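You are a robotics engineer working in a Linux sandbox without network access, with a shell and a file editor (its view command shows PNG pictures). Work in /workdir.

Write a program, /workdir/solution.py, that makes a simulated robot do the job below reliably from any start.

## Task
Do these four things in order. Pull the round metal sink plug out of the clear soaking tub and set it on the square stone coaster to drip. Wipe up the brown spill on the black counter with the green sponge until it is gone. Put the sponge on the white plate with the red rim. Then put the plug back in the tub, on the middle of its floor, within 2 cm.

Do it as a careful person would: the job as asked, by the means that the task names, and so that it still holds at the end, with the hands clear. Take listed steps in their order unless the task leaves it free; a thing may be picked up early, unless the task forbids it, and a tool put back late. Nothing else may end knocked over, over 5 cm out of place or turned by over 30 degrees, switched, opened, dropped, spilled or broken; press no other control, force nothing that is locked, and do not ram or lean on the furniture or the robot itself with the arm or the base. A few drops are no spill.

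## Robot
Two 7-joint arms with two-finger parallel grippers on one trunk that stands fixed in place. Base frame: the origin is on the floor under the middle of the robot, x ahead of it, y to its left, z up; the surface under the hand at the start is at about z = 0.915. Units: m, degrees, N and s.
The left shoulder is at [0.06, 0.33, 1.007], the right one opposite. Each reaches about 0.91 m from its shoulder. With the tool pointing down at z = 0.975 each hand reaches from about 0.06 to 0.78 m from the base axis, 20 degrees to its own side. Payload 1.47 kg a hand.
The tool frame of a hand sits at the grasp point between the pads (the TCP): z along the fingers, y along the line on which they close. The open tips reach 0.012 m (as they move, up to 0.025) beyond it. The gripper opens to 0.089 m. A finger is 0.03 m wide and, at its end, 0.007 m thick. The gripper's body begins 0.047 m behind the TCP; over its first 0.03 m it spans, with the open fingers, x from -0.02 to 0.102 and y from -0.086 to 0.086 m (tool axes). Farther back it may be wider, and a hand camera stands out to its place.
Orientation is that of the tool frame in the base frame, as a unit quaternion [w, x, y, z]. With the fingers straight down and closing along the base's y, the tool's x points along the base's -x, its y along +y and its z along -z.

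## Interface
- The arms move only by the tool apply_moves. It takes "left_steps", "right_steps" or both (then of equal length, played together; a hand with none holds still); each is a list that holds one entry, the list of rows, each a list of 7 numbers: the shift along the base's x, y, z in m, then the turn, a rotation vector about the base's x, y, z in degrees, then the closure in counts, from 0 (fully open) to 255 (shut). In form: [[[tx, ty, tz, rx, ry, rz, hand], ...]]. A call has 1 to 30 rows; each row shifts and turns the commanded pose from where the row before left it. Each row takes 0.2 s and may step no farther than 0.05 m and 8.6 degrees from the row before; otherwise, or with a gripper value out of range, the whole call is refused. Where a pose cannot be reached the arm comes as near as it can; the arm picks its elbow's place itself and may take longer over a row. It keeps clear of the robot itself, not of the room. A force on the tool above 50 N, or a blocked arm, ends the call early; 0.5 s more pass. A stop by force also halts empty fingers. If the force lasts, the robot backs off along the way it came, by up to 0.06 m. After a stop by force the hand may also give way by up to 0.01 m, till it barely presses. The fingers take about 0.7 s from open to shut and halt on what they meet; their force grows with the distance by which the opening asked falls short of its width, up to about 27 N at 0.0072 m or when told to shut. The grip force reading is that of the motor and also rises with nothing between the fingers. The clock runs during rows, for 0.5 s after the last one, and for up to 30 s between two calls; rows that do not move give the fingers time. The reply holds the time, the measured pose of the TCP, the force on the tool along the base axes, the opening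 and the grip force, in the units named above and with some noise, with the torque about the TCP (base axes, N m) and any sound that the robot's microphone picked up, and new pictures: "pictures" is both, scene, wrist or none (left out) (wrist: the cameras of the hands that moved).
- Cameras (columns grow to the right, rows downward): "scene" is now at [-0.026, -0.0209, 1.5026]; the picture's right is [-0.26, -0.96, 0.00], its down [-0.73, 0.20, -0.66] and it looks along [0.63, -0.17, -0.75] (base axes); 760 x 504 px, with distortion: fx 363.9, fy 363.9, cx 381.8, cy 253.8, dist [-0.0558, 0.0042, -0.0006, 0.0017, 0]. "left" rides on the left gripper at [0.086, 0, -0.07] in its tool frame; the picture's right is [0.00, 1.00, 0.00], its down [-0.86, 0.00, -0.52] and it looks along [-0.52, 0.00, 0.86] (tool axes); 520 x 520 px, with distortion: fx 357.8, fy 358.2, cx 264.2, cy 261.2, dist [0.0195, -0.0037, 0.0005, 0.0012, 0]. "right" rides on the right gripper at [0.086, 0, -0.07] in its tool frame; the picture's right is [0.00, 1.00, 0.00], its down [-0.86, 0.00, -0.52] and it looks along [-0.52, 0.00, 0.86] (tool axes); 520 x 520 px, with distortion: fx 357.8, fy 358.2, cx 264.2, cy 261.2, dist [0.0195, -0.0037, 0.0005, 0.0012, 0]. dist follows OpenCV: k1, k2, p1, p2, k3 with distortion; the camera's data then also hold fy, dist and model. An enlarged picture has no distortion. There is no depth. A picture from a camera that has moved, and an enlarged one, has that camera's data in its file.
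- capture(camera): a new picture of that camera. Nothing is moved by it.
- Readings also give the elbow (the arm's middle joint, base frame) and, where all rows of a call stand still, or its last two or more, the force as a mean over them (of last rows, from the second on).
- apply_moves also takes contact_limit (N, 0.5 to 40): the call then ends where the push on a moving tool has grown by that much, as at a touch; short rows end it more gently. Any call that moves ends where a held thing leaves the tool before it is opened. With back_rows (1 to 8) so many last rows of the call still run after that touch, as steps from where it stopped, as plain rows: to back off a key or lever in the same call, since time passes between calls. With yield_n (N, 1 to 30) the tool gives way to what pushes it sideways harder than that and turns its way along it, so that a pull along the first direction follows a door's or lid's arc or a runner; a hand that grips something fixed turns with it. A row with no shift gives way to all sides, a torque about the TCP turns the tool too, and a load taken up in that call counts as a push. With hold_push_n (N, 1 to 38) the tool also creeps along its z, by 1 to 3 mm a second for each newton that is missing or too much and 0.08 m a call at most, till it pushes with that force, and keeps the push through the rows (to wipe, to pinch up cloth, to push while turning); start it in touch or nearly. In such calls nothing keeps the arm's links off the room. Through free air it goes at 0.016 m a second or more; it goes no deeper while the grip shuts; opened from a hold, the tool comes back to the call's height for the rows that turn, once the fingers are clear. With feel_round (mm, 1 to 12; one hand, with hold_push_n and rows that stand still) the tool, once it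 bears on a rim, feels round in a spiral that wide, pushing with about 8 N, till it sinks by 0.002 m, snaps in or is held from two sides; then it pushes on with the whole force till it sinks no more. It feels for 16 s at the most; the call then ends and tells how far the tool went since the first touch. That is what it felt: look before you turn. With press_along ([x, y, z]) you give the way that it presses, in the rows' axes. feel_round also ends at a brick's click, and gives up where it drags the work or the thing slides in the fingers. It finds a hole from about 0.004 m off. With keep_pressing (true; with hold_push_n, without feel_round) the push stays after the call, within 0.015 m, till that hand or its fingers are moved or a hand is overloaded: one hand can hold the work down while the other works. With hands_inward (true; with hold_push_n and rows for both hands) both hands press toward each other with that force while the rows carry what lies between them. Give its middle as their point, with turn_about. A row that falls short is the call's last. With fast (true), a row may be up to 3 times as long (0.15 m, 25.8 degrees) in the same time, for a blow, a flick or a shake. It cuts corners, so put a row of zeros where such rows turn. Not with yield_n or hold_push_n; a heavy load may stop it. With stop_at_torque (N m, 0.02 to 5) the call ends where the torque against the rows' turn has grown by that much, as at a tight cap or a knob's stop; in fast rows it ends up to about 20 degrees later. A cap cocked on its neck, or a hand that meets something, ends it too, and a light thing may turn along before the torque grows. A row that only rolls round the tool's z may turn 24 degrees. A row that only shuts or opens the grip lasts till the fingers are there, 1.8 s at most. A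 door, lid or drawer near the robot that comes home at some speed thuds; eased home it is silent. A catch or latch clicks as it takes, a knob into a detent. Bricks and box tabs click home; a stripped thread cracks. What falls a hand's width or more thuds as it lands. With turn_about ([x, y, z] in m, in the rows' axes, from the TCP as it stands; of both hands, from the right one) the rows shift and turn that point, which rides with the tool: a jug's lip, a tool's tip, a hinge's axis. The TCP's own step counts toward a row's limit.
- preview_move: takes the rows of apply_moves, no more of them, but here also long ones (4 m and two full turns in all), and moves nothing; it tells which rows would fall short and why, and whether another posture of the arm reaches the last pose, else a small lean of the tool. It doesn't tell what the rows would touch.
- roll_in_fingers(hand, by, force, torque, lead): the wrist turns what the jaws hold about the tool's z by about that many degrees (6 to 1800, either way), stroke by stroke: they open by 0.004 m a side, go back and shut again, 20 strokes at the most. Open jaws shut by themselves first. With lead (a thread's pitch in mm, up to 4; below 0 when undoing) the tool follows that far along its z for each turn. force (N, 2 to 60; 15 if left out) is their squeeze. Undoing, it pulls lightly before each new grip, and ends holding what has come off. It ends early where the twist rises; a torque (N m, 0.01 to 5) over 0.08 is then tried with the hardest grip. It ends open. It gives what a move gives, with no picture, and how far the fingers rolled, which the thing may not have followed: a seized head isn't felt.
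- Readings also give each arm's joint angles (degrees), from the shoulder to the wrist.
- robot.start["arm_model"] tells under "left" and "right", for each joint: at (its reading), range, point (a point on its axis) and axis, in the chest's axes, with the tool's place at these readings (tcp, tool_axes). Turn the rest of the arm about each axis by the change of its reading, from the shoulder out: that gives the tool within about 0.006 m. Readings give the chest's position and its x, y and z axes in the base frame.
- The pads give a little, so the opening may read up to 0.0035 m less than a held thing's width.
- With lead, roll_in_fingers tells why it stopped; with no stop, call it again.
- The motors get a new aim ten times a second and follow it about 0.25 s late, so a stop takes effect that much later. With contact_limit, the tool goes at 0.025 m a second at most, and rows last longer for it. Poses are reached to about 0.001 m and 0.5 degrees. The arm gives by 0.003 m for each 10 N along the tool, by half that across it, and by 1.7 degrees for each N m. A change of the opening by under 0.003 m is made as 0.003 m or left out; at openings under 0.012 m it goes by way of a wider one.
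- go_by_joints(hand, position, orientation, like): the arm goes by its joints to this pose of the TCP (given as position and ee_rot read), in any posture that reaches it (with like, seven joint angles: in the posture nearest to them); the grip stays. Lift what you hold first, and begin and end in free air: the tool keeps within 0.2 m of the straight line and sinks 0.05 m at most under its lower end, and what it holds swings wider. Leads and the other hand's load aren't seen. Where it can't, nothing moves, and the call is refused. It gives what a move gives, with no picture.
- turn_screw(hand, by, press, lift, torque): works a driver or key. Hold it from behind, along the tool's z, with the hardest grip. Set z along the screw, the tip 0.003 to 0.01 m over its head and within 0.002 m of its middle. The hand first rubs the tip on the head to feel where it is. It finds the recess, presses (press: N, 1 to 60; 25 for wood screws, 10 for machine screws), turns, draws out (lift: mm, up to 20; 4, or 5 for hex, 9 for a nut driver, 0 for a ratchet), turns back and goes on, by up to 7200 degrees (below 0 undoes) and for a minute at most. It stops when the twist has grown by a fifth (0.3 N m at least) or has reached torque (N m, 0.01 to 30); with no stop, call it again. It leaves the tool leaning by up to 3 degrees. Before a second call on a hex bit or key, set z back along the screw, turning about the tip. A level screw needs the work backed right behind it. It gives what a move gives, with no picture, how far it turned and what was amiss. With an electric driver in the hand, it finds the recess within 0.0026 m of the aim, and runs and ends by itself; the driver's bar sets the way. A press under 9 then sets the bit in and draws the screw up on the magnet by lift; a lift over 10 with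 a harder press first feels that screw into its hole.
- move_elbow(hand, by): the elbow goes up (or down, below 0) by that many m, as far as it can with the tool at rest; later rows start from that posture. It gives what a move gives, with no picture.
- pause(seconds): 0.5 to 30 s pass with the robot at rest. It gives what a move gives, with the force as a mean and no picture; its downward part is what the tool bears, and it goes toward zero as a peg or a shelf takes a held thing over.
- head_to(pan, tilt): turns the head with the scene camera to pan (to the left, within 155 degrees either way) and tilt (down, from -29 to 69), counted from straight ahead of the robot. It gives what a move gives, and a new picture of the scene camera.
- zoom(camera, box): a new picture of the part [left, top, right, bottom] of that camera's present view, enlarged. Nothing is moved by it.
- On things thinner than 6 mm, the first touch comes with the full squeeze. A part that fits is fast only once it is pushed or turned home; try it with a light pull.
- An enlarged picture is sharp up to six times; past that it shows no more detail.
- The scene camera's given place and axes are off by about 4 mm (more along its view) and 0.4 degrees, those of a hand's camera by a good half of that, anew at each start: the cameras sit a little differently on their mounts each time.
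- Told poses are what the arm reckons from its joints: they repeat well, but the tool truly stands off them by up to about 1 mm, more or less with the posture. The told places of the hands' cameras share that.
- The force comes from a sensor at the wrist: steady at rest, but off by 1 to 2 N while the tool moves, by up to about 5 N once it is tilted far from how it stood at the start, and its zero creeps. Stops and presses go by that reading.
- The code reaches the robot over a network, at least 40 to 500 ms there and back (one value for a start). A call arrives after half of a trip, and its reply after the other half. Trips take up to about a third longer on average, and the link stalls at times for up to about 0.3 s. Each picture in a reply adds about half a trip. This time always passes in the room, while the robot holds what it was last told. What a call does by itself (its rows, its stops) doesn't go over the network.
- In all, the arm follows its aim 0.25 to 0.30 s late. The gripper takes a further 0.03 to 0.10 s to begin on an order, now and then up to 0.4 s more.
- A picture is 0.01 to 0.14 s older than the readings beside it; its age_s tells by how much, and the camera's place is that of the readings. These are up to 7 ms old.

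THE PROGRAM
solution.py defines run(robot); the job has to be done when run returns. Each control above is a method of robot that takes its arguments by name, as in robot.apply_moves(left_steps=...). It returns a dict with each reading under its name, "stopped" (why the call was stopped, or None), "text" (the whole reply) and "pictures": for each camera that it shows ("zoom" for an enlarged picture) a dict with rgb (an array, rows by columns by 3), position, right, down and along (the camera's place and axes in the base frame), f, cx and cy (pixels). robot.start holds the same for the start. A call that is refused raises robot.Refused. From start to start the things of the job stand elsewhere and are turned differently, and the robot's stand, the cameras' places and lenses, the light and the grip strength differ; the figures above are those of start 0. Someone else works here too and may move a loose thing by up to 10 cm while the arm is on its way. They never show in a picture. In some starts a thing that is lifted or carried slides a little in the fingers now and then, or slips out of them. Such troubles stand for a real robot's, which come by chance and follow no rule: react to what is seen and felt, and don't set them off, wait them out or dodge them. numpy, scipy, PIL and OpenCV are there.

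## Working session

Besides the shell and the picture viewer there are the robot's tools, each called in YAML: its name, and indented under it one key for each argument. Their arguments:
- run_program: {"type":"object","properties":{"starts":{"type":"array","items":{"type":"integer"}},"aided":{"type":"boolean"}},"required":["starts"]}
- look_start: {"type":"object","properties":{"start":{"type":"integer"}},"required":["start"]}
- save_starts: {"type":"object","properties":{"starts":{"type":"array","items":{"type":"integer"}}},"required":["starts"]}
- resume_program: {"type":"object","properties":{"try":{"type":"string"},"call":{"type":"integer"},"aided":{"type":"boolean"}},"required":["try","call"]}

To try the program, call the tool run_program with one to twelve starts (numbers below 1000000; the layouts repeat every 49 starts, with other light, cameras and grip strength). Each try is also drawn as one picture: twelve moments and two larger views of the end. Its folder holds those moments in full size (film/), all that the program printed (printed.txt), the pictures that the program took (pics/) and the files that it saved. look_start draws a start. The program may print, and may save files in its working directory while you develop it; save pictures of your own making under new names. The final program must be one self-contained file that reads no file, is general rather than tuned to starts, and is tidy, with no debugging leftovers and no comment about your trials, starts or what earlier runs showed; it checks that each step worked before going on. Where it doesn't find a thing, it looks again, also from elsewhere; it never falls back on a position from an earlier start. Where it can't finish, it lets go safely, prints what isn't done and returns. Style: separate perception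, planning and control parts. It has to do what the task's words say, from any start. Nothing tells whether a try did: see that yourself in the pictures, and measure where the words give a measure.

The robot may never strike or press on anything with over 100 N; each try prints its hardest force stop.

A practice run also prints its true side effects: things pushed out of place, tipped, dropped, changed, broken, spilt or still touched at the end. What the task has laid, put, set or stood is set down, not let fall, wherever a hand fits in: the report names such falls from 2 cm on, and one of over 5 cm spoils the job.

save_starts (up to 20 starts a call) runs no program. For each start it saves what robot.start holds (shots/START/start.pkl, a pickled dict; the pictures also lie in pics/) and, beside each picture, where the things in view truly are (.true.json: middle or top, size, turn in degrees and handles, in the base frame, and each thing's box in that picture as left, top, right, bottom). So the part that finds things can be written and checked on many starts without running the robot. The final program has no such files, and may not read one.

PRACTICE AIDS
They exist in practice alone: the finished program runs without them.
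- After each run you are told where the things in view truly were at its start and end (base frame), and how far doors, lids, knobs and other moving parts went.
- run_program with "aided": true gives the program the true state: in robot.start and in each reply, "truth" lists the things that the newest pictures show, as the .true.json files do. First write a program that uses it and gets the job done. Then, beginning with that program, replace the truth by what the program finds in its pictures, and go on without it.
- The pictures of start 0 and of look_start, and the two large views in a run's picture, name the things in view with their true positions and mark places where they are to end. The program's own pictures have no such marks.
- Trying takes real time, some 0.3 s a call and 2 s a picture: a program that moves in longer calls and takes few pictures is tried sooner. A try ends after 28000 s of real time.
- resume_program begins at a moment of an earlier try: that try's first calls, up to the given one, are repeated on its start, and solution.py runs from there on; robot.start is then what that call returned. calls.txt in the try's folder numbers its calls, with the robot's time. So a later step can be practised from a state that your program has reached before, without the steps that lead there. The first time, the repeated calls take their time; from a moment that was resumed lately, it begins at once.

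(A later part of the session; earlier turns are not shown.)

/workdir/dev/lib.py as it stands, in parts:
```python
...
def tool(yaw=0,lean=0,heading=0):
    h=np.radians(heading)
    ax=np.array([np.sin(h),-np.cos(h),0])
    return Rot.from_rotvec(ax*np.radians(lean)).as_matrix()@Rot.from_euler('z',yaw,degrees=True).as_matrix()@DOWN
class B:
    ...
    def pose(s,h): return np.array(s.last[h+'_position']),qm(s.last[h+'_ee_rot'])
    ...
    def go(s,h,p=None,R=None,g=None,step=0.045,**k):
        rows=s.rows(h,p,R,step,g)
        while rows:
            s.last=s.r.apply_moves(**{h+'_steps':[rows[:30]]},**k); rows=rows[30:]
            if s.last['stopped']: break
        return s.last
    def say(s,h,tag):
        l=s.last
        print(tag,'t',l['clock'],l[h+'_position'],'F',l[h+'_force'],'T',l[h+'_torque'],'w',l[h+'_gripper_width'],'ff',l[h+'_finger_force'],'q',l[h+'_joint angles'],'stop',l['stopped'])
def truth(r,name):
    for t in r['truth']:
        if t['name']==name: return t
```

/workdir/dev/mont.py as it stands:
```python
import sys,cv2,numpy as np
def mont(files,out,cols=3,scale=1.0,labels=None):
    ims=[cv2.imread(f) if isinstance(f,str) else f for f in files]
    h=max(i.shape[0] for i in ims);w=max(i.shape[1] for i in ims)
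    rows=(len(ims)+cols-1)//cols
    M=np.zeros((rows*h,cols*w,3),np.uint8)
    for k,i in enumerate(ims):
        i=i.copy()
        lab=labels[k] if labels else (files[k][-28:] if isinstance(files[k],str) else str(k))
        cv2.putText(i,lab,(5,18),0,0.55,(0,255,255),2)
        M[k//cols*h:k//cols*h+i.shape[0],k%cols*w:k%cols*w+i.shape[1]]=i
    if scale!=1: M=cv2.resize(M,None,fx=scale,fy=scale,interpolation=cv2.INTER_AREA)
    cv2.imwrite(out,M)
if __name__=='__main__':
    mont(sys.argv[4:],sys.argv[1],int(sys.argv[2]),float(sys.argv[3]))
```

View /workdir/dev/m1.png

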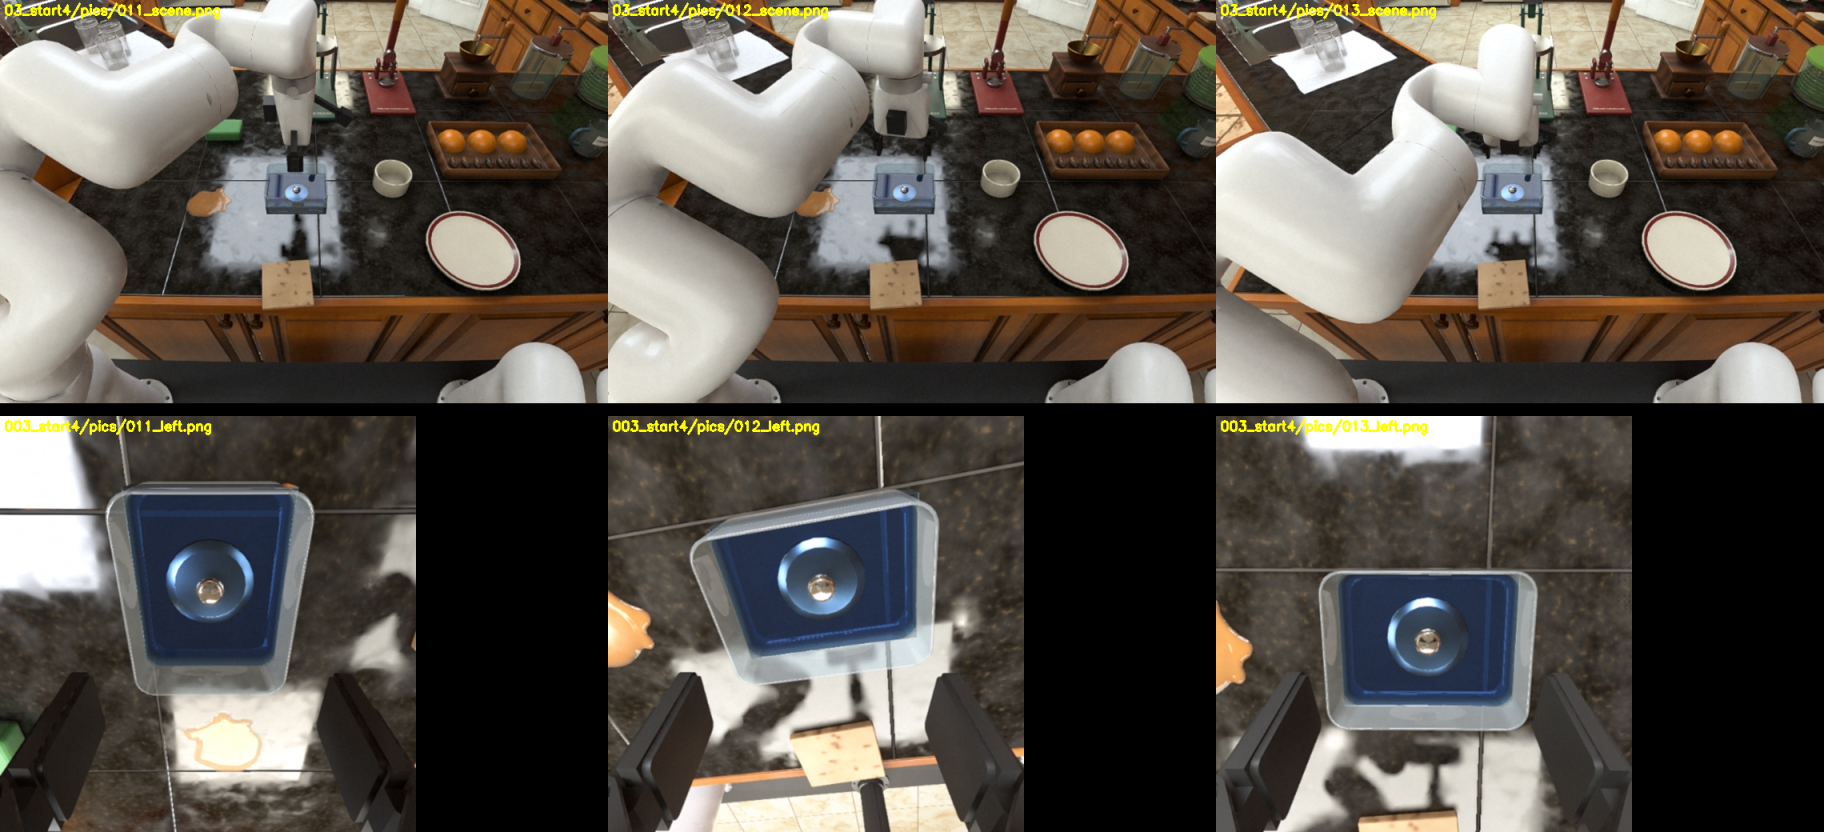

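View /workdir/runs/003_start4/film.png

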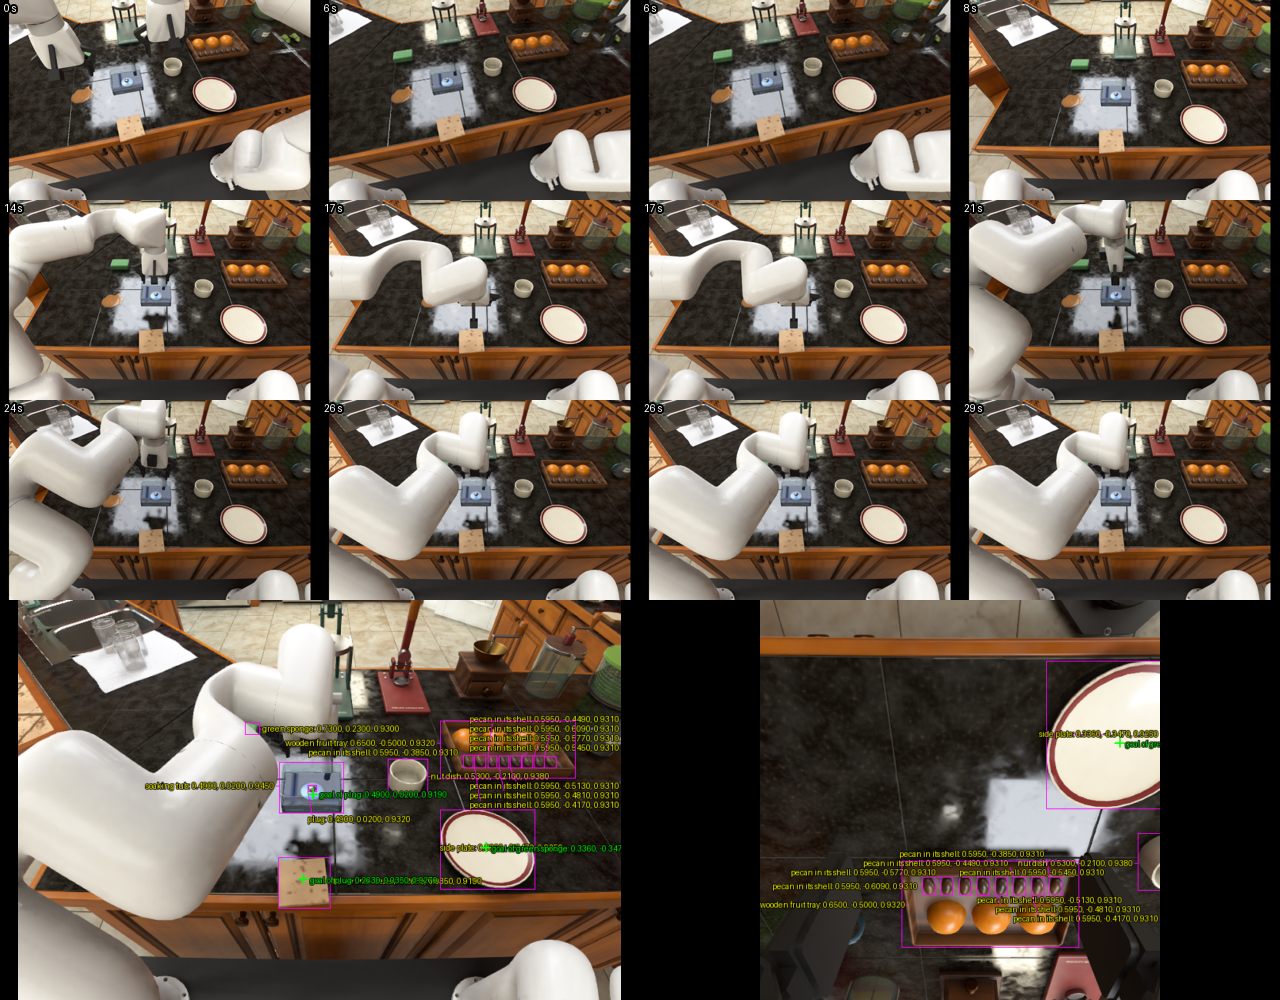

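```bash
cd /workdir; cat dev/lib.py > solution.py; cat >> solution.py <<'E'
def run(robot):
    b=B(robot)
    plug=np.array([0.49,0.02,0.941]); co=np.array([0.263,0.035,0.924])
    b.go('right',[0.3,-0.55,1.2],tool(0))
    b.go('left',[0.40,0.40,1.1],tool(80))
    b.go('left',[0.40,0.40,0.97],tool(160))
    for g in [0,40,80,120,160,200,255]:
        b.go('left',[0.40,0.40,0.95],tool(160),g=g)
        b.go('left',[0.40,0.40,0.915],tool(160),step=0.002,contact_limit=3); b.say('left','touch %d'%g)
        b.go('left',[0.40,0.40,0.95],tool(160))
    b.go('left',[0.40,0.30,1.08],tool(160),g=120)
    b.go('left',plug+[0,0,0.12],tool(180),pictures='wrist')
    b.go('left',plug+[0,0,0.05],tool(180),pictures='wrist')
    b.go('left',plug+[0,0,0.015],tool(180),step=0.005,contact_limit=4,pictures='wrist'); b.say('left','down')
    b.go('left',g=255,pictures='wrist'); b.say('left','closed')
    b.go('left',plug+[0,0,0.03],tool(180),step=0.005); b.say('left','up1')
    b.go('left',plug+[0,0,0.10],tool(180),step=0.02,pictures='both'); b.say('left','up2'); print(truth(b.last,'plug'))
    b.last=robot.pause(seconds=1); b.say('left','pause')
    r=robot.head_to(pan=0,tilt=50)
    r=robot.zoom(camera='scene',box=[300,120,430,230])
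    b.go('left',[0.36,0.03,1.04],tool(180),step=0.03,pictures='wrist'); b.say('left','mid'); print(truth(b.last,'plug'))
    b.go('left',co+[0,0,0.06],tool(180),step=0.03,pictures='both'); b.say('left','above'); print(truth(b.last,'plug'))
    b.go('left',co+[0,0,0.025],tool(180),step=0.002,contact_limit=2,pictures='wrist'); b.say('left','placed'); print(truth(b.last,'plug'))
    b.go('left',g=120); b.say('left','open')
    b.go('left',co+[0,0,0.14],tool(180),step=0.03,pictures='wrist'); b.say('left','above'); print(truth(b.last,'plug'))
    r=robot.zoom(camera='left',box=[180,130,350,300])
    b.go('left',[0.4,0.45,1.15],tool(170),pictures='scene')
    r=robot.zoom(camera='scene',box=[300,300,430,400])
E
```

```text
(no output)
```

run_program:
  starts: [4]
  aided: true

```text
start 4: the program ran to its end; ended at 81 s after 42 calls; force stops 0; side effects: none; picture: runs/004_start4/film.png
truly, at the start (base frame, m): plug middle [0.49, 0.02, 0.932], turned -90.0 degrees; travertine coaster middle [0.263, 0.035, 0.919], turned -175.0 degrees; green sponge middle [0.73, 0.23, 0.93]; side plate middle [0.336, -0.347, 0.925], turned -167.0 degrees; soak tub top [0.49, 0.02, 0.919], turned -90.0 degrees; soaking tub middle [0.49, 0.02, 0.945], turned -90.0 degrees; nut dish middle [0.53, -0.21, 0.938], turned -90.0 degrees; pecan in its shell middle [0.595, -0.385, 0.931], turned -90.0 degrees; pecan in its shell middle [0.595, -0.417, 0.931], turned -83.0 degrees
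truly, at the end (base frame, m): plug middle [0.263, 0.035, 0.937], turned -96.0 degrees; travertine coaster middle [0.263, 0.035, 0.919], turned -175.0 degrees; green sponge middle [0.73, 0.23, 0.93]; side plate middle [0.336, -0.347, 0.925], turned -167.0 degrees; soak tub top [0.49, 0.02, 0.919], turned -90.0 degrees; pecan in its shell middle [0.595, -0.545, 0.931], turned -94.0 degrees; pecan in its shell middle [0.595, -0.577, 0.931], turned -94.0 degrees; pecan in its shell middle [0.595, -0.513, 0.931], turned -82.0 degrees; pecan in its shell middle [0.595, -0.609, 0.931], turned -82.0 degrees; pecan in its shell middle [0.595, -0.481, 0.931], turned -92.0 degrees; pecan in its shell middle [0.595, -0.449, 0.931], turned -96.0 degrees; pecan in its shell middle [0.595, -0.417, 0.931], turned -83.0 degrees; pecan in its shell middle [0.595, -0.385, 0.931], turned -90.0 degrees; wooden fruit tray middle [0.65, -0.5, 0.932], turned -90.0 degrees
tool got
down t 54.7 [0.4898, 0.0202, 0.9568] F [0.1, 0.0, 0.0] T [0.0, 0.02, 0.0] w 0.0473 ff 0.1 q [31.0, 11.9, 5.2, 103.9, -1.2, 64.2, 36.6] stop None
closed t 56.4 [0.4898, 0.0201, 0.9572] F [0.1, 0.1, -0.1] T [-0.01, 0.02, 0.0] w 0.0208 ff 27.4 q [31.0, 11.9, 5.2, 103.9, -1.2, 64.2, 36.6] stop None
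up1 t 58.1 [0.4903, 0.0197, 0.9701] F [0.0, -0.2, -0.2] T [0.04, 0.0, 0.0] w 0.0208 ff 27.7 q [31.0, 11.5, 5.2, 102.3, -1.1, 66.2, 36.5] stop None
up2 t 59.9 [0.4901, 0.0203, 1.0411] F [0.4, -0.1, -0.6] T [0.0, 0.06, 0.0] w 0.0208 ff 27.5 q [30.8, 10.0, 5.5, 92.5, -1.0, 77.5, 36.4] stop None
{'name': 'plug', 'centre': [0.49, 0.021, 1.017], 'size': [0.068, 0.068, 0.027], 'yaw': -90.0, 'tilt': 0, 'foot_top_z': [1.003, 1.03], 'handles': [[0.49, 0.021, 1.026]]}
pause t 62.1 [0.4899, 0.0205, 1.0412] F [0.1, -0.1, -0.4] T [0.01, 0.02, 0.0] w 0.0208 ff 28.3 q [30.8, 10.0, 5.5, 92.6, -1.0, 77.4, 36.4] stop None
mid t 66.4 [0.36, 0.03, 1.0401] F [0.0, 0.0, -0.4] T [0.0, -0.01, 0.0] w 0.0208 ff 28.0 q [34.3, -10.8, 9.8, 116.3, 1.9, 74.3, 43.3] stop None
{'name': 'plug', 'centre': [0.36, 0.03, 1.015], 'size': [0.068, 0.068, 0.027], 'yaw': -90.0, 'tilt': 0, 'foot_top_z': [1.002, 1.029], 'handles': [[0.36, 0.03, 1.024]]}
above t 68.3 [0.2632, 0.0353, 0.9841] F [0.0, -0.2, -0.2] T [0.04, 0.0, 0.0] w 0.0208 ff 28.3 q [41.9, -22.9, 12.0, 136.1, 5.0, 66.4, 50.9] stop None
{'name': 'plug', 'centre': [0.263, 0.036, 0.96], 'size': [0.068, 0.068, 0.027], 'yaw': -96.0, 'tilt': 0, 'foot_top_z': [0.947, 0.974], 'handles': [[0.263, 0.036, 0.969]]}
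placed t 72.4 [0.2633, 0.0349, 0.9614] F [0.2, -0.1, 0.1] T [0.02, -0.01, 0.01] w 0.0208 ff 28.2 q [41.8, -21.8, 12.5, 139.0, 5.1, 62.3, 51.0] stop stopped in row 15 (left hand): the force on the tool changed by as much as was asked; the commanded pose now lies on the row's line, as far along as the tool got
{'name': 'plug', 'centre': [0.263, 0.035, 0.938], 'size': [0.068, 0.068, 0.027], 'yaw': -96.0, 'tilt': 0, 'foot_top_z': [0.924, 0.951], 'handles': [[0.263, 0.035, 0.947]]}
open t 74.2 [0.2633, 0.0349, 0.9614] F [0.4, -0.1, 0.0] T [0.02, 0.07, 0.01] w 0.0473 ff 0.0 q [41.8, -21.7, 12.5, 139.0, 5.1, 62.4, 51.0] stop None
above t 76.0 [0.2629, 0.0351, 1.0644] F [0.0, -0.3, -0.1] T [0.05, 0.0, 0.0] w 0.0473 ff 0.1 q [40.8, -24.1, 11.8, 123.8, 4.9, 80.0, 50.7] stop None
{'name': 'plug', 'centre': [0.263, 0.035, 0.937], 'size': [0.068, 0.068, 0.027], 'yaw': -96.0, 'tilt': 0, 'foot_top_z': [0.924, 0.951], 'handles': [[0.263, 0.035, 0.946]]}
```

```bash
cd /workdir; grep touch runs/004_start4/printed.txt | cut -c1-130; P=runs/004_start4/pics;  python3 dev/mont.py dev/m1.png 4 0.62 $(ls $P/*.png | tail -n +4)
```

```text
touch 0 t 14.5 [0.4007, 0.4001, 0.9271] F [0.2, 0.1, 0.5] T [-0.01, 0.02, 0.0] w 0.0888 ff 0.3 q [19.1, -24.1, -28.9, 144.4, -13.5
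touch 40 t 20.1 [0.4003, 0.3998, 0.932] F [-0.2, -0.3, 0.7] T [0.03, -0.02, 0.0] w 0.0748 ff 0.5 q [18.8, -24.4, -28.4, 143.8, -13
touch 80 t 25.7 [0.4001, 0.4007, 0.9354] F [0.0, -0.3, 0.7] T [0.06, 0.01, 0.01] w 0.0608 ff 0.3 q [18.5, -24.6, -28.1, 143.4, -13
touch 120 t 30.6 [0.401, 0.4004, 0.9382] F [-0.1, -0.3, 0.5] T [0.04, 0.0, -0.01] w 0.0467 ff 0.1 q [18.4, -24.7, -27.9, 143.1, -1
touch 160 t 35.3 [0.4005, 0.3998, 0.9396] F [-0.1, 0.0, 0.7] T [-0.01, -0.01, 0.0] w 0.0327 ff 0.2 q [18.2, -24.9, -27.6, 143.0, -
touch 200 t 40.1 [0.4005, 0.3999, 0.9399] F [0.2, -0.1, 0.4] T [0.03, 0.06, 0.0] w 0.0189 ff 0.1 q [18.0, -24.9, -27.4, 143.0, -12
touch 255 t 45.3 [0.3996, 0.4001, 0.9393] F [0.1, 0.3, 0.1] T [-0.03, 0.02, 0.01] w 0.0 ff 22.9 q [17.8, -24.9, -27.3, 143.2, -12.
```

View /workdir/dev/m1.png

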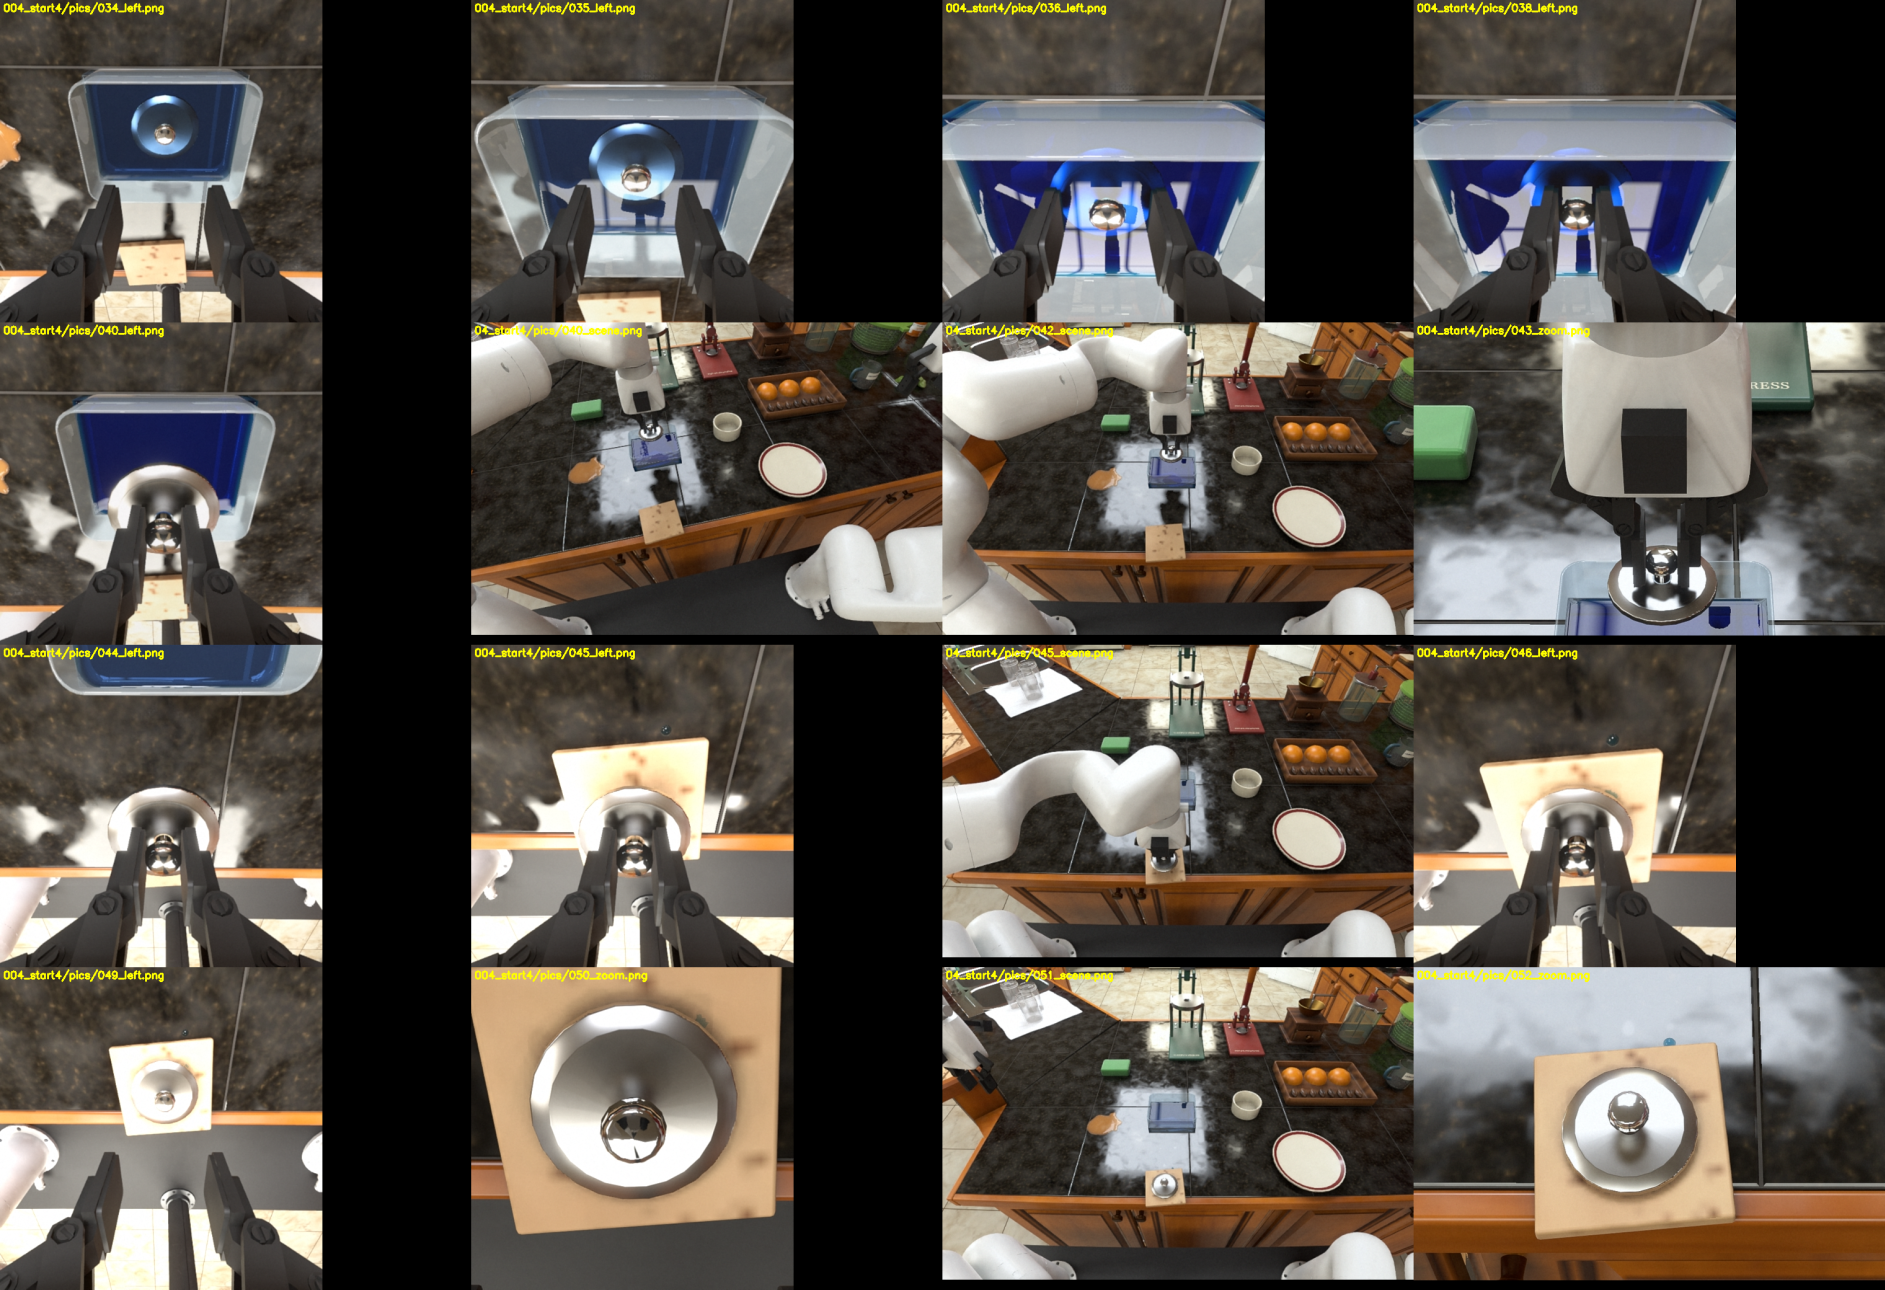

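```bash
cd /workdir; cat > dev/vis.py <<'E'
import numpy as np, cv2, json
def load(path):
    d=json.load(open(path[:-4]+'.json'))
    d={k:(np.array(v,float) if isinstance(v,list) else v) for k,v in d.items()}
    d['rgb']=cv2.imread(path)[:,:,::-1].copy()
    return d
def project(c,P):
    D=np.asarray(P,float)-c['position']
    z=D@c['along']; z=np.where(z>1e-3,z,np.nan)
    x=D@c['right']/z; y=D@c['down']/z
    if c.get('dist') is not None:
        k1,k2,p1,p2,k3=c['dist']; r2=x*x+y*y; s=1+k1*r2+k2*r2*r2+k3*r2**3
        x,y=x*s+2*p1*x*y+p2*(r2+2*x*x), y*s+p1*(r2+2*y*y)+2*p2*x*y
    return np.stack([c['f']*x+c['cx'],c.get('fy',c['f'])*y+c['cy']],-1)
def ortho(c,z,x0,x1,y0,y1,res):
    xs=np.arange(x1,x0,-res); ys=np.arange(y1,y0,-res)
    X,Y=np.meshgrid(xs,ys,indexing='ij')
    uv=np.nan_to_num(project(c,np.stack([X,Y,np.full_like(X,z)],-1)),nan=-9).astype(np.float32)
    return cv2.remap(c['rgb'],uv[...,0],uv[...,1],cv2.INTER_LINEAR),xs,ys
def grid(im,xs,ys,step=0.05):
    im=im.copy();res=xs[0]-xs[1]
    for x in np.arange(np.ceil(xs[-1]/step)*step,xs[0],step):
        r=int(round((xs[0]-x)/res)); im[r,::4]=(255,255,0); cv2.putText(im,'%.2f'%x,(0,r),0,0.35,(255,255,0))
    for y in np.arange(np.ceil(ys[-1]/step)*step,ys[0],step):
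        r=int(round((ys[0]-y)/res)); im[::4,r]=(255,255,0); cv2.putText(im,'%.2f'%y,(r,10),0,0.35,(255,255,0))
    return im
E
cd dev; python3 -c "
from vis import *
c=load('../runs/003_start4/pics/004_scene.png')
im,xs,ys=ortho(c,0.915,0.15,1.15,-0.6,0.6,0.0012)
cv2.imwrite('m1.png',grid(im,xs,ys)[:,:,::-1])
"
```

```text
(no output)
```

View /workdir/dev/m1.png

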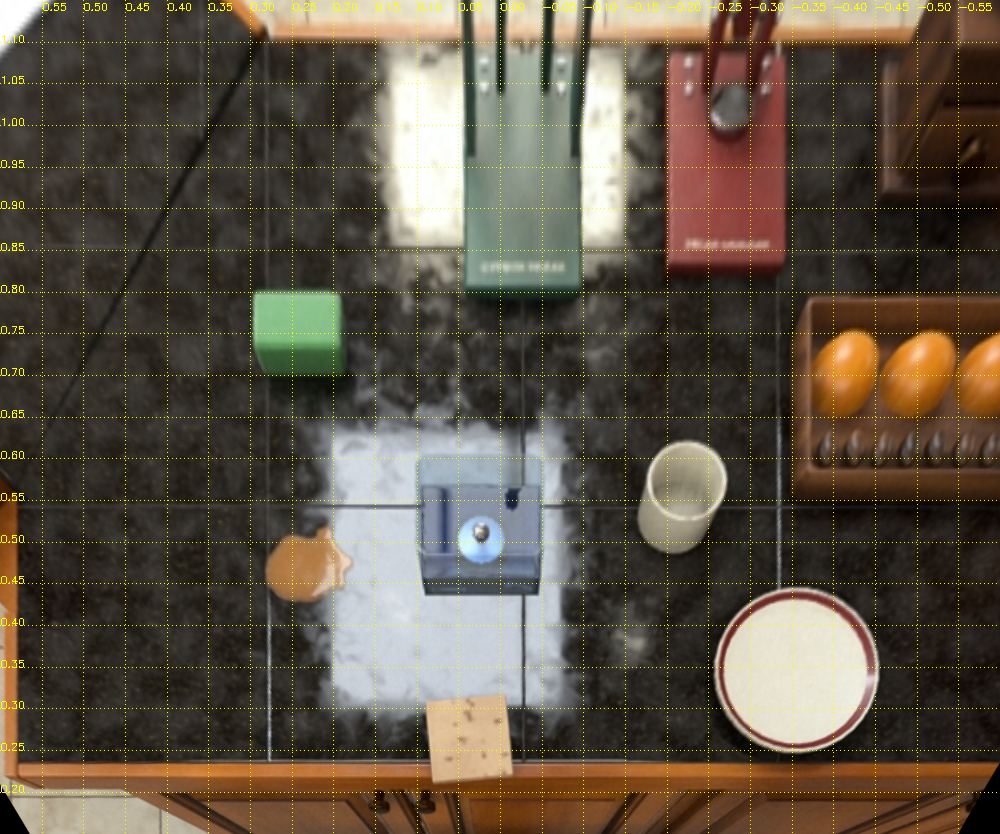

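```bash
cd /workdir; cat dev/lib.py > solution.py; cat >> solution.py <<'E'
def run(robot):
    b=B(robot); b.g['left']=120
    sp=np.array([0.73,0.23,0.93]); st=np.array([0.47,0.23,0.915])
    b.go('left',[0.66,0.25,1.04],tool(90),g=0,pictures='wrist'); b.say('left','look')
    b.go('left',sp+[0,0,0.05],tool(90),pictures='wrist'); b.say('left','above')
    b.go('left',sp+[0,0,0.014],tool(90),step=0.005,contact_limit=4); b.say('left','down')
    for g in [70,90,100,110,120,140]:
        b.go('left',g=g); b.say('left','closed %d'%g)
    b.go('left',sp+[-0.02,0,0.05],tool(90),step=0.02,pictures='both'); b.say('left','up'); print(truth(b.last,'green sponge'))
    r=robot.zoom(camera='scene',box=[210,90,340,180])
    b.go('left',st+[0,0.10,0.06],tool(90),step=0.03,pictures='wrist'); b.say('left','over'); print(truth(b.last,'green sponge'))
    b.go('left',st+[0,0.10,0.02],tool(90),step=0.002,contact_limit=3); b.say('left','touch')
    rows=[[0,-0.01,0,0,0,0,b.g['left']]]*20
    b.last=robot.apply_moves(left_steps=[rows],hold_push_n=6,pictures='wrist'); b.say('left','wiped'); print(b.last['text']); print(truth(b.last,'green sponge'))
    p,_=b.pose('left')
    b.go('left',p+[0,0,0.04],tool(90),step=0.02,pictures='wrist'); b.say('left','up')
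    b.go('left',[0.45,0.45,1.0],tool(90),pictures='scene')
    r=robot.zoom(camera='scene',box=[190,200,320,300])
E
```

```text
(no output)
```

resume_program:
  try: "004_start4"
  call: 42
  aided: true

```text
start 4: the program ran to its end; ended at 119 s after 17 calls; force stops 0; side effects: green sponge is still touched; picture: runs/005_start4/film.png
truly, at the start (base frame, m): plug middle [0.49, 0.02, 0.932], turned -90.0 degrees; travertine coaster middle [0.263, 0.035, 0.919], turned -175.0 degrees; green sponge middle [0.73, 0.23, 0.93]; side plate middle [0.336, -0.347, 0.925], turned -167.0 degrees; soak tub top [0.49, 0.02, 0.919], turned -90.0 degrees; soaking tub middle [0.49, 0.02, 0.945], turned -90.0 degrees; nut dish middle [0.53, -0.21, 0.938], turned -90.0 degrees; pecan in its shell middle [0.595, -0.385, 0.931], turned -90.0 degrees; pecan in its shell middle [0.595, -0.417, 0.931], turned -83.0 degrees
truly, at the end (base frame, m): plug middle [0.263, 0.035, 0.937], turned -96.0 degrees; travertine coaster middle [0.263, 0.035, 0.919], turned -175.0 degrees; green sponge middle [0.45, 0.449, 0.981]; side plate middle [0.336, -0.347, 0.925], turned -167.0 degrees; soak tub top [0.491, 0.01, 0.919], turned -89.0 degrees; pecan in its shell middle [0.595, -0.545, 0.931], turned -94.0 degrees; pecan in its shell middle [0.595, -0.577, 0.931], turned -94.0 degrees; pecan in its shell middle [0.595, -0.513, 0.931], turned -82.0 degrees; pecan in its shell middle [0.595, -0.609, 0.931], turned -82.0 degrees; pecan in its shell middle [0.595, -0.481, 0.931], turned -92.0 degrees; pecan in its shell middle [0.595, -0.449, 0.931], turned -96.0 degrees; pecan in its shell middle [0.595, -0.417, 0.931], turned -83.0 degrees; pecan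 in its shell middle [0.595, -0.385, 0.931], turned -90.0 degrees; soaking tub middle [0.491, 0.01, 0.945], turned -89.0 degrees; wooden fruit tray middle [0.65, -0.5, 0.932], turned -90.0 degrees
03, 0.0] w 0.0483 ff 6.7 q [23.3, 51.0, -32.3, 50.5, 24.6, 83.9, -91.2] stop None
closed 140 t 99.6 [0.7303, 0.2306, 0.9447] F [0.1, -0.1, 3.3] T [0.04, 0.04, 0.0] w 0.0429 ff 8.3 q [23.5, 50.7, -32.4, 51.0, 24.6, 83.6, -91.3] stop None
up t 101.1 [0.7097, 0.2311, 0.9785] F [0.0, -0.5, 0.1] T [0.08, 0.0, 0.0] w 0.0424 ff 7.3 q [25.9, 44.6, -33.2, 56.0, 22.7, 84.9, -90.8] stop None
{'name': 'green sponge', 'centre': [0.71, 0.23, 0.96], 'corners': [[0.741, 0.184, 0.959], [0.74, 0.277, 0.963], [0.678, 0.276, 0.962], [0.679, 0.183, 0.963]], 'top_z': 0.976}
over t 104.8 [0.4706, 0.3293, 0.9745] F [0.1, -0.2, 0.3] T [0.04, 0.01, 0.0] w 0.0424 ff 7.0 q [47.1, -15.8, -43.3, 127.4, -11.8, 65.0, -80.2] stop None
{'name': 'green sponge', 'centre': [0.47, 0.328, 0.956], 'corners': [[0.502, 0.281, 0.954], [0.501, 0.374, 0.958], [0.44, 0.374, 0.958], [0.439, 0.282, 0.958]], 'top_z': 0.972}
touch t 109.2 [0.4711, 0.3297, 0.947] F [-0.2, -0.1, 1.5] T [0.01, -0.02, 0.0] w 0.0424 ff 7.7 q [46.7, -14.0, -44.1, 130.9, -11.3, 59.6, -80.9] stop stopped in row 17 (left hand): the force on the tool changed by as much as was asked; the commanded pose now lies on the row's line, as far along as the tool got
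wiped t 114.1 [0.4714, 0.1311, 0.9425] F [-0.1, 4.1, 5.6] T [0.07, -0.02, 0.0] w 0.0429 ff 7.9 q [56.0, -1.2, -29.9, 122.4, -1.0, 58.5, -63.2] stop None
clock: 114.1
left_position: [0.4714, 0.1311, 0.9425]
left_ee_rot: [-0.003, 0.708, -0.706, 0.001]
left_force: [-0.1, 4.1, 5.6]
left_torque: [0.07, -0.02, 0.0]
left_gripper_width: 0.0429
left_finger_force: 7.9
left_joint angles: [56.0, -1.2, -29.9, 122.4, -1.0, 58.5, -63.2]
left_elbow: [0.104, 0.3121, 1.3009]
right_position: [0.2998, -0.5495, 1.201]
right_ee_rot: [0.0, 0.0, 1.0, 0.0]
right_force: [-0.1, -0.3, -0.3]
right_torque: [0.04, -0.01, 0.0]
right_gripper_width: 0.0888
right_finger_force: 0.1
right_joint angles: [69.7, -63.5, -36.8, 94.1, -47.1, 133.1, -165.1]
right_elbow: [0.005, -0.569, 1.176]
left joints allow a turn about the tool's z of: [110.0, -230.0]
chest position: [-0.0001, 0.0004, 1.007]
chest axes: [[1.0, 0.0, 0.0001], [0.0, 1.0, -0.0001], [-0.0001, 0.0001, 1.0]]
head pan, tilt: [0.1, 50.0]
{'name': 'green sponge', 'centre': [0.472, 0.132, 0.93], 'corners': [[0.502, 0.086, 0.927], [0.503, 0.177, 0.933], [0.44, 0.177, 0.933], [0.441, 0.086, 0.931]], 'top_z': 0.947}
up t 115.8 [0.4703, 0.1299, 0.9797] F [-0.1, 0.8, -0.5] T [0.06, -0.02, 0.0] w 0.0424 ff 7.8 q [55.6, -3.1, -29.0, 117.8, -1.7, 65.2, -62.6] stop None
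```

```bash
cd /workdir; head -10 runs/005_start4/printed.txt | cut -c1-150; P=runs/005_start4/pics;  python3 dev/mont.py dev/m1.png 4 0.62 $(ls $P/*.png | tail -n 10)
```

```text
look t 83.6 [0.6597, 0.2506, 1.0404] F [0.0, -0.4, 0.2] T [0.07, 0.0, 0.0] w 0.0888 ff 0.0 q [32.8, 31.6, -38.8, 68.1, 19.2, 86.3, -93.0] stop None
above t 86.1 [0.7294, 0.2284, 0.9808] F [0.1, -0.4, 0.0] T [0.06, 0.01, 0.0] w 0.0888 ff 0.0 q [20.7, 52.7, -32.3, 40.6, 25.2, 91.3, -89.7] stop None
down t 89.7 [0.7302, 0.2308, 0.9429] F [0.2, -0.3, 0.4] T [0.04, 0.04, 0.0] w 0.0888 ff 0.0 q [23.4, 51.0, -32.3, 50.6, 24.7, 83.8, -91.3] stop None
closed 70 t 91.2 [0.7302, 0.2309, 0.943] F [0.1, 0.2, 0.5] T [-0.02, 0.03, 0.0] w 0.0648 ff 0.6 q [23.4, 51.0, -32.3, 50.6, 24.7, 83.8, -91.3] stop No
closed 90 t 92.5 [0.7303, 0.2309, 0.9438] F [0.1, -0.4, 2.1] T [0.05, 0.01, 0.0] w 0.0564 ff 4.5 q [23.3, 51.0, -32.3, 50.6, 24.7, 83.9, -91.3] stop N
closed 100 t 93.9 [0.7302, 0.2309, 0.9435] F [0.2, -0.2, 2.5] T [0.03, 0.02, 0.0] w 0.0551 ff 5.1 q [23.4, 50.9, -32.3, 50.7, 24.7, 83.8, -91.3] stop 
closed 110 t 95.8 [0.73, 0.2308, 0.944] F [0.2, -0.7, 2.1] T [0.11, 0.0, 0.0] w 0.0524 ff 5.5 q [23.4, 50.8, -32.3, 50.8, 24.7, 83.8, -91.3] stop None
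closed 120 t 97.7 [0.7306, 0.2308, 0.9443] F [-0.5, -0.2, 2.9] T [0.03, 0.03, 0.0] w 0.0483 ff 6.7 q [23.3, 51.0, -32.3, 50.5, 24.6, 83.9, -91.2] stop
closed 140 t 99.6 [0.7303, 0.2306, 0.9447] F [0.1, -0.1, 3.3] T [0.04, 0.04, 0.0] w 0.0429 ff 8.3 q [23.5, 50.7, -32.4, 51.0, 24.6, 83.6, -91.3] stop 
up t 101.1 [0.7097, 0.2311, 0.9785] F [0.0, -0.5, 0.1] T [0.08, 0.0, 0.0] w 0.0424 ff 7.3 q [25.9, 44.6, -33.2, 56.0, 22.7, 84.9, -90.8] stop None
```

View /workdir/dev/m1.png

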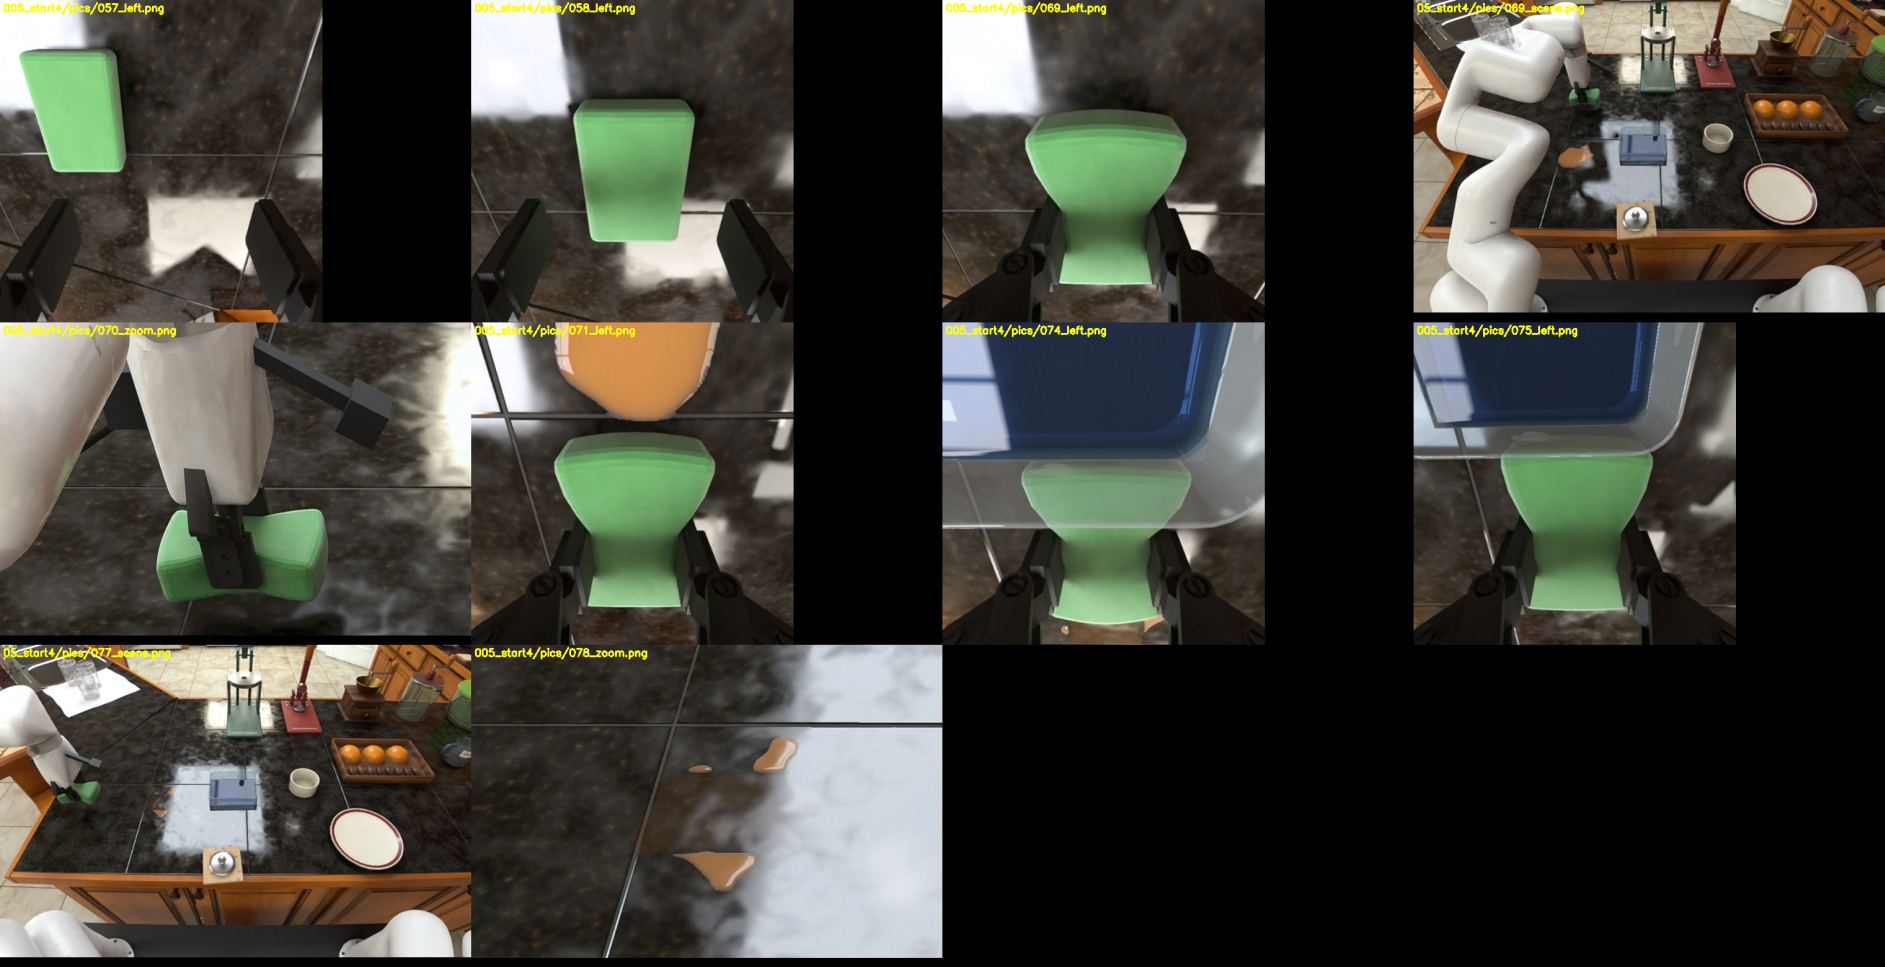

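```bash
cd /workdir; cat dev/lib.py > solution.py; cat >> solution.py <<'E'
def run(robot):
    b=B(robot); b.g['left']=140
    st=np.array([0.47,0.23,0.915])
    for k in range(5):
        b.go('left',st+[-0.03,0.06,0.06],tool(90),step=0.03)
        b.go('left',st+[-0.03,0.06,0.02],tool(90),step=0.002,contact_limit=3); b.say('left','touch')
        g=b.g['left']
        rows=[[0,-0.02,0,0,0,0,g]]*6+[[0.015,0,0,0,0,0,g]]*2+[[0,0.02,0,0,0,0,g]]*6+[[0.015,0,0,0,0,0,g]]*2+[[0,-0.02,0,0,0,0,g]]*6
        b.last=robot.apply_moves(left_steps=[rows],hold_push_n=6); b.say('left','wiped')
        p,_=b.pose('left')
        b.go('left',p+[0,0,0.04],tool(90),step=0.02); b.say('left','up')
        b.go('left',[0.47,0.36,1.02],tool(90),pictures='wrist'); print(truth(b.last,'green sponge'))
        b.go('left',[0.45,0.45,1.0],tool(90))
        r=robot.zoom(camera='scene',box=[190,200,320,300])
E
```

```text
(no output)
```

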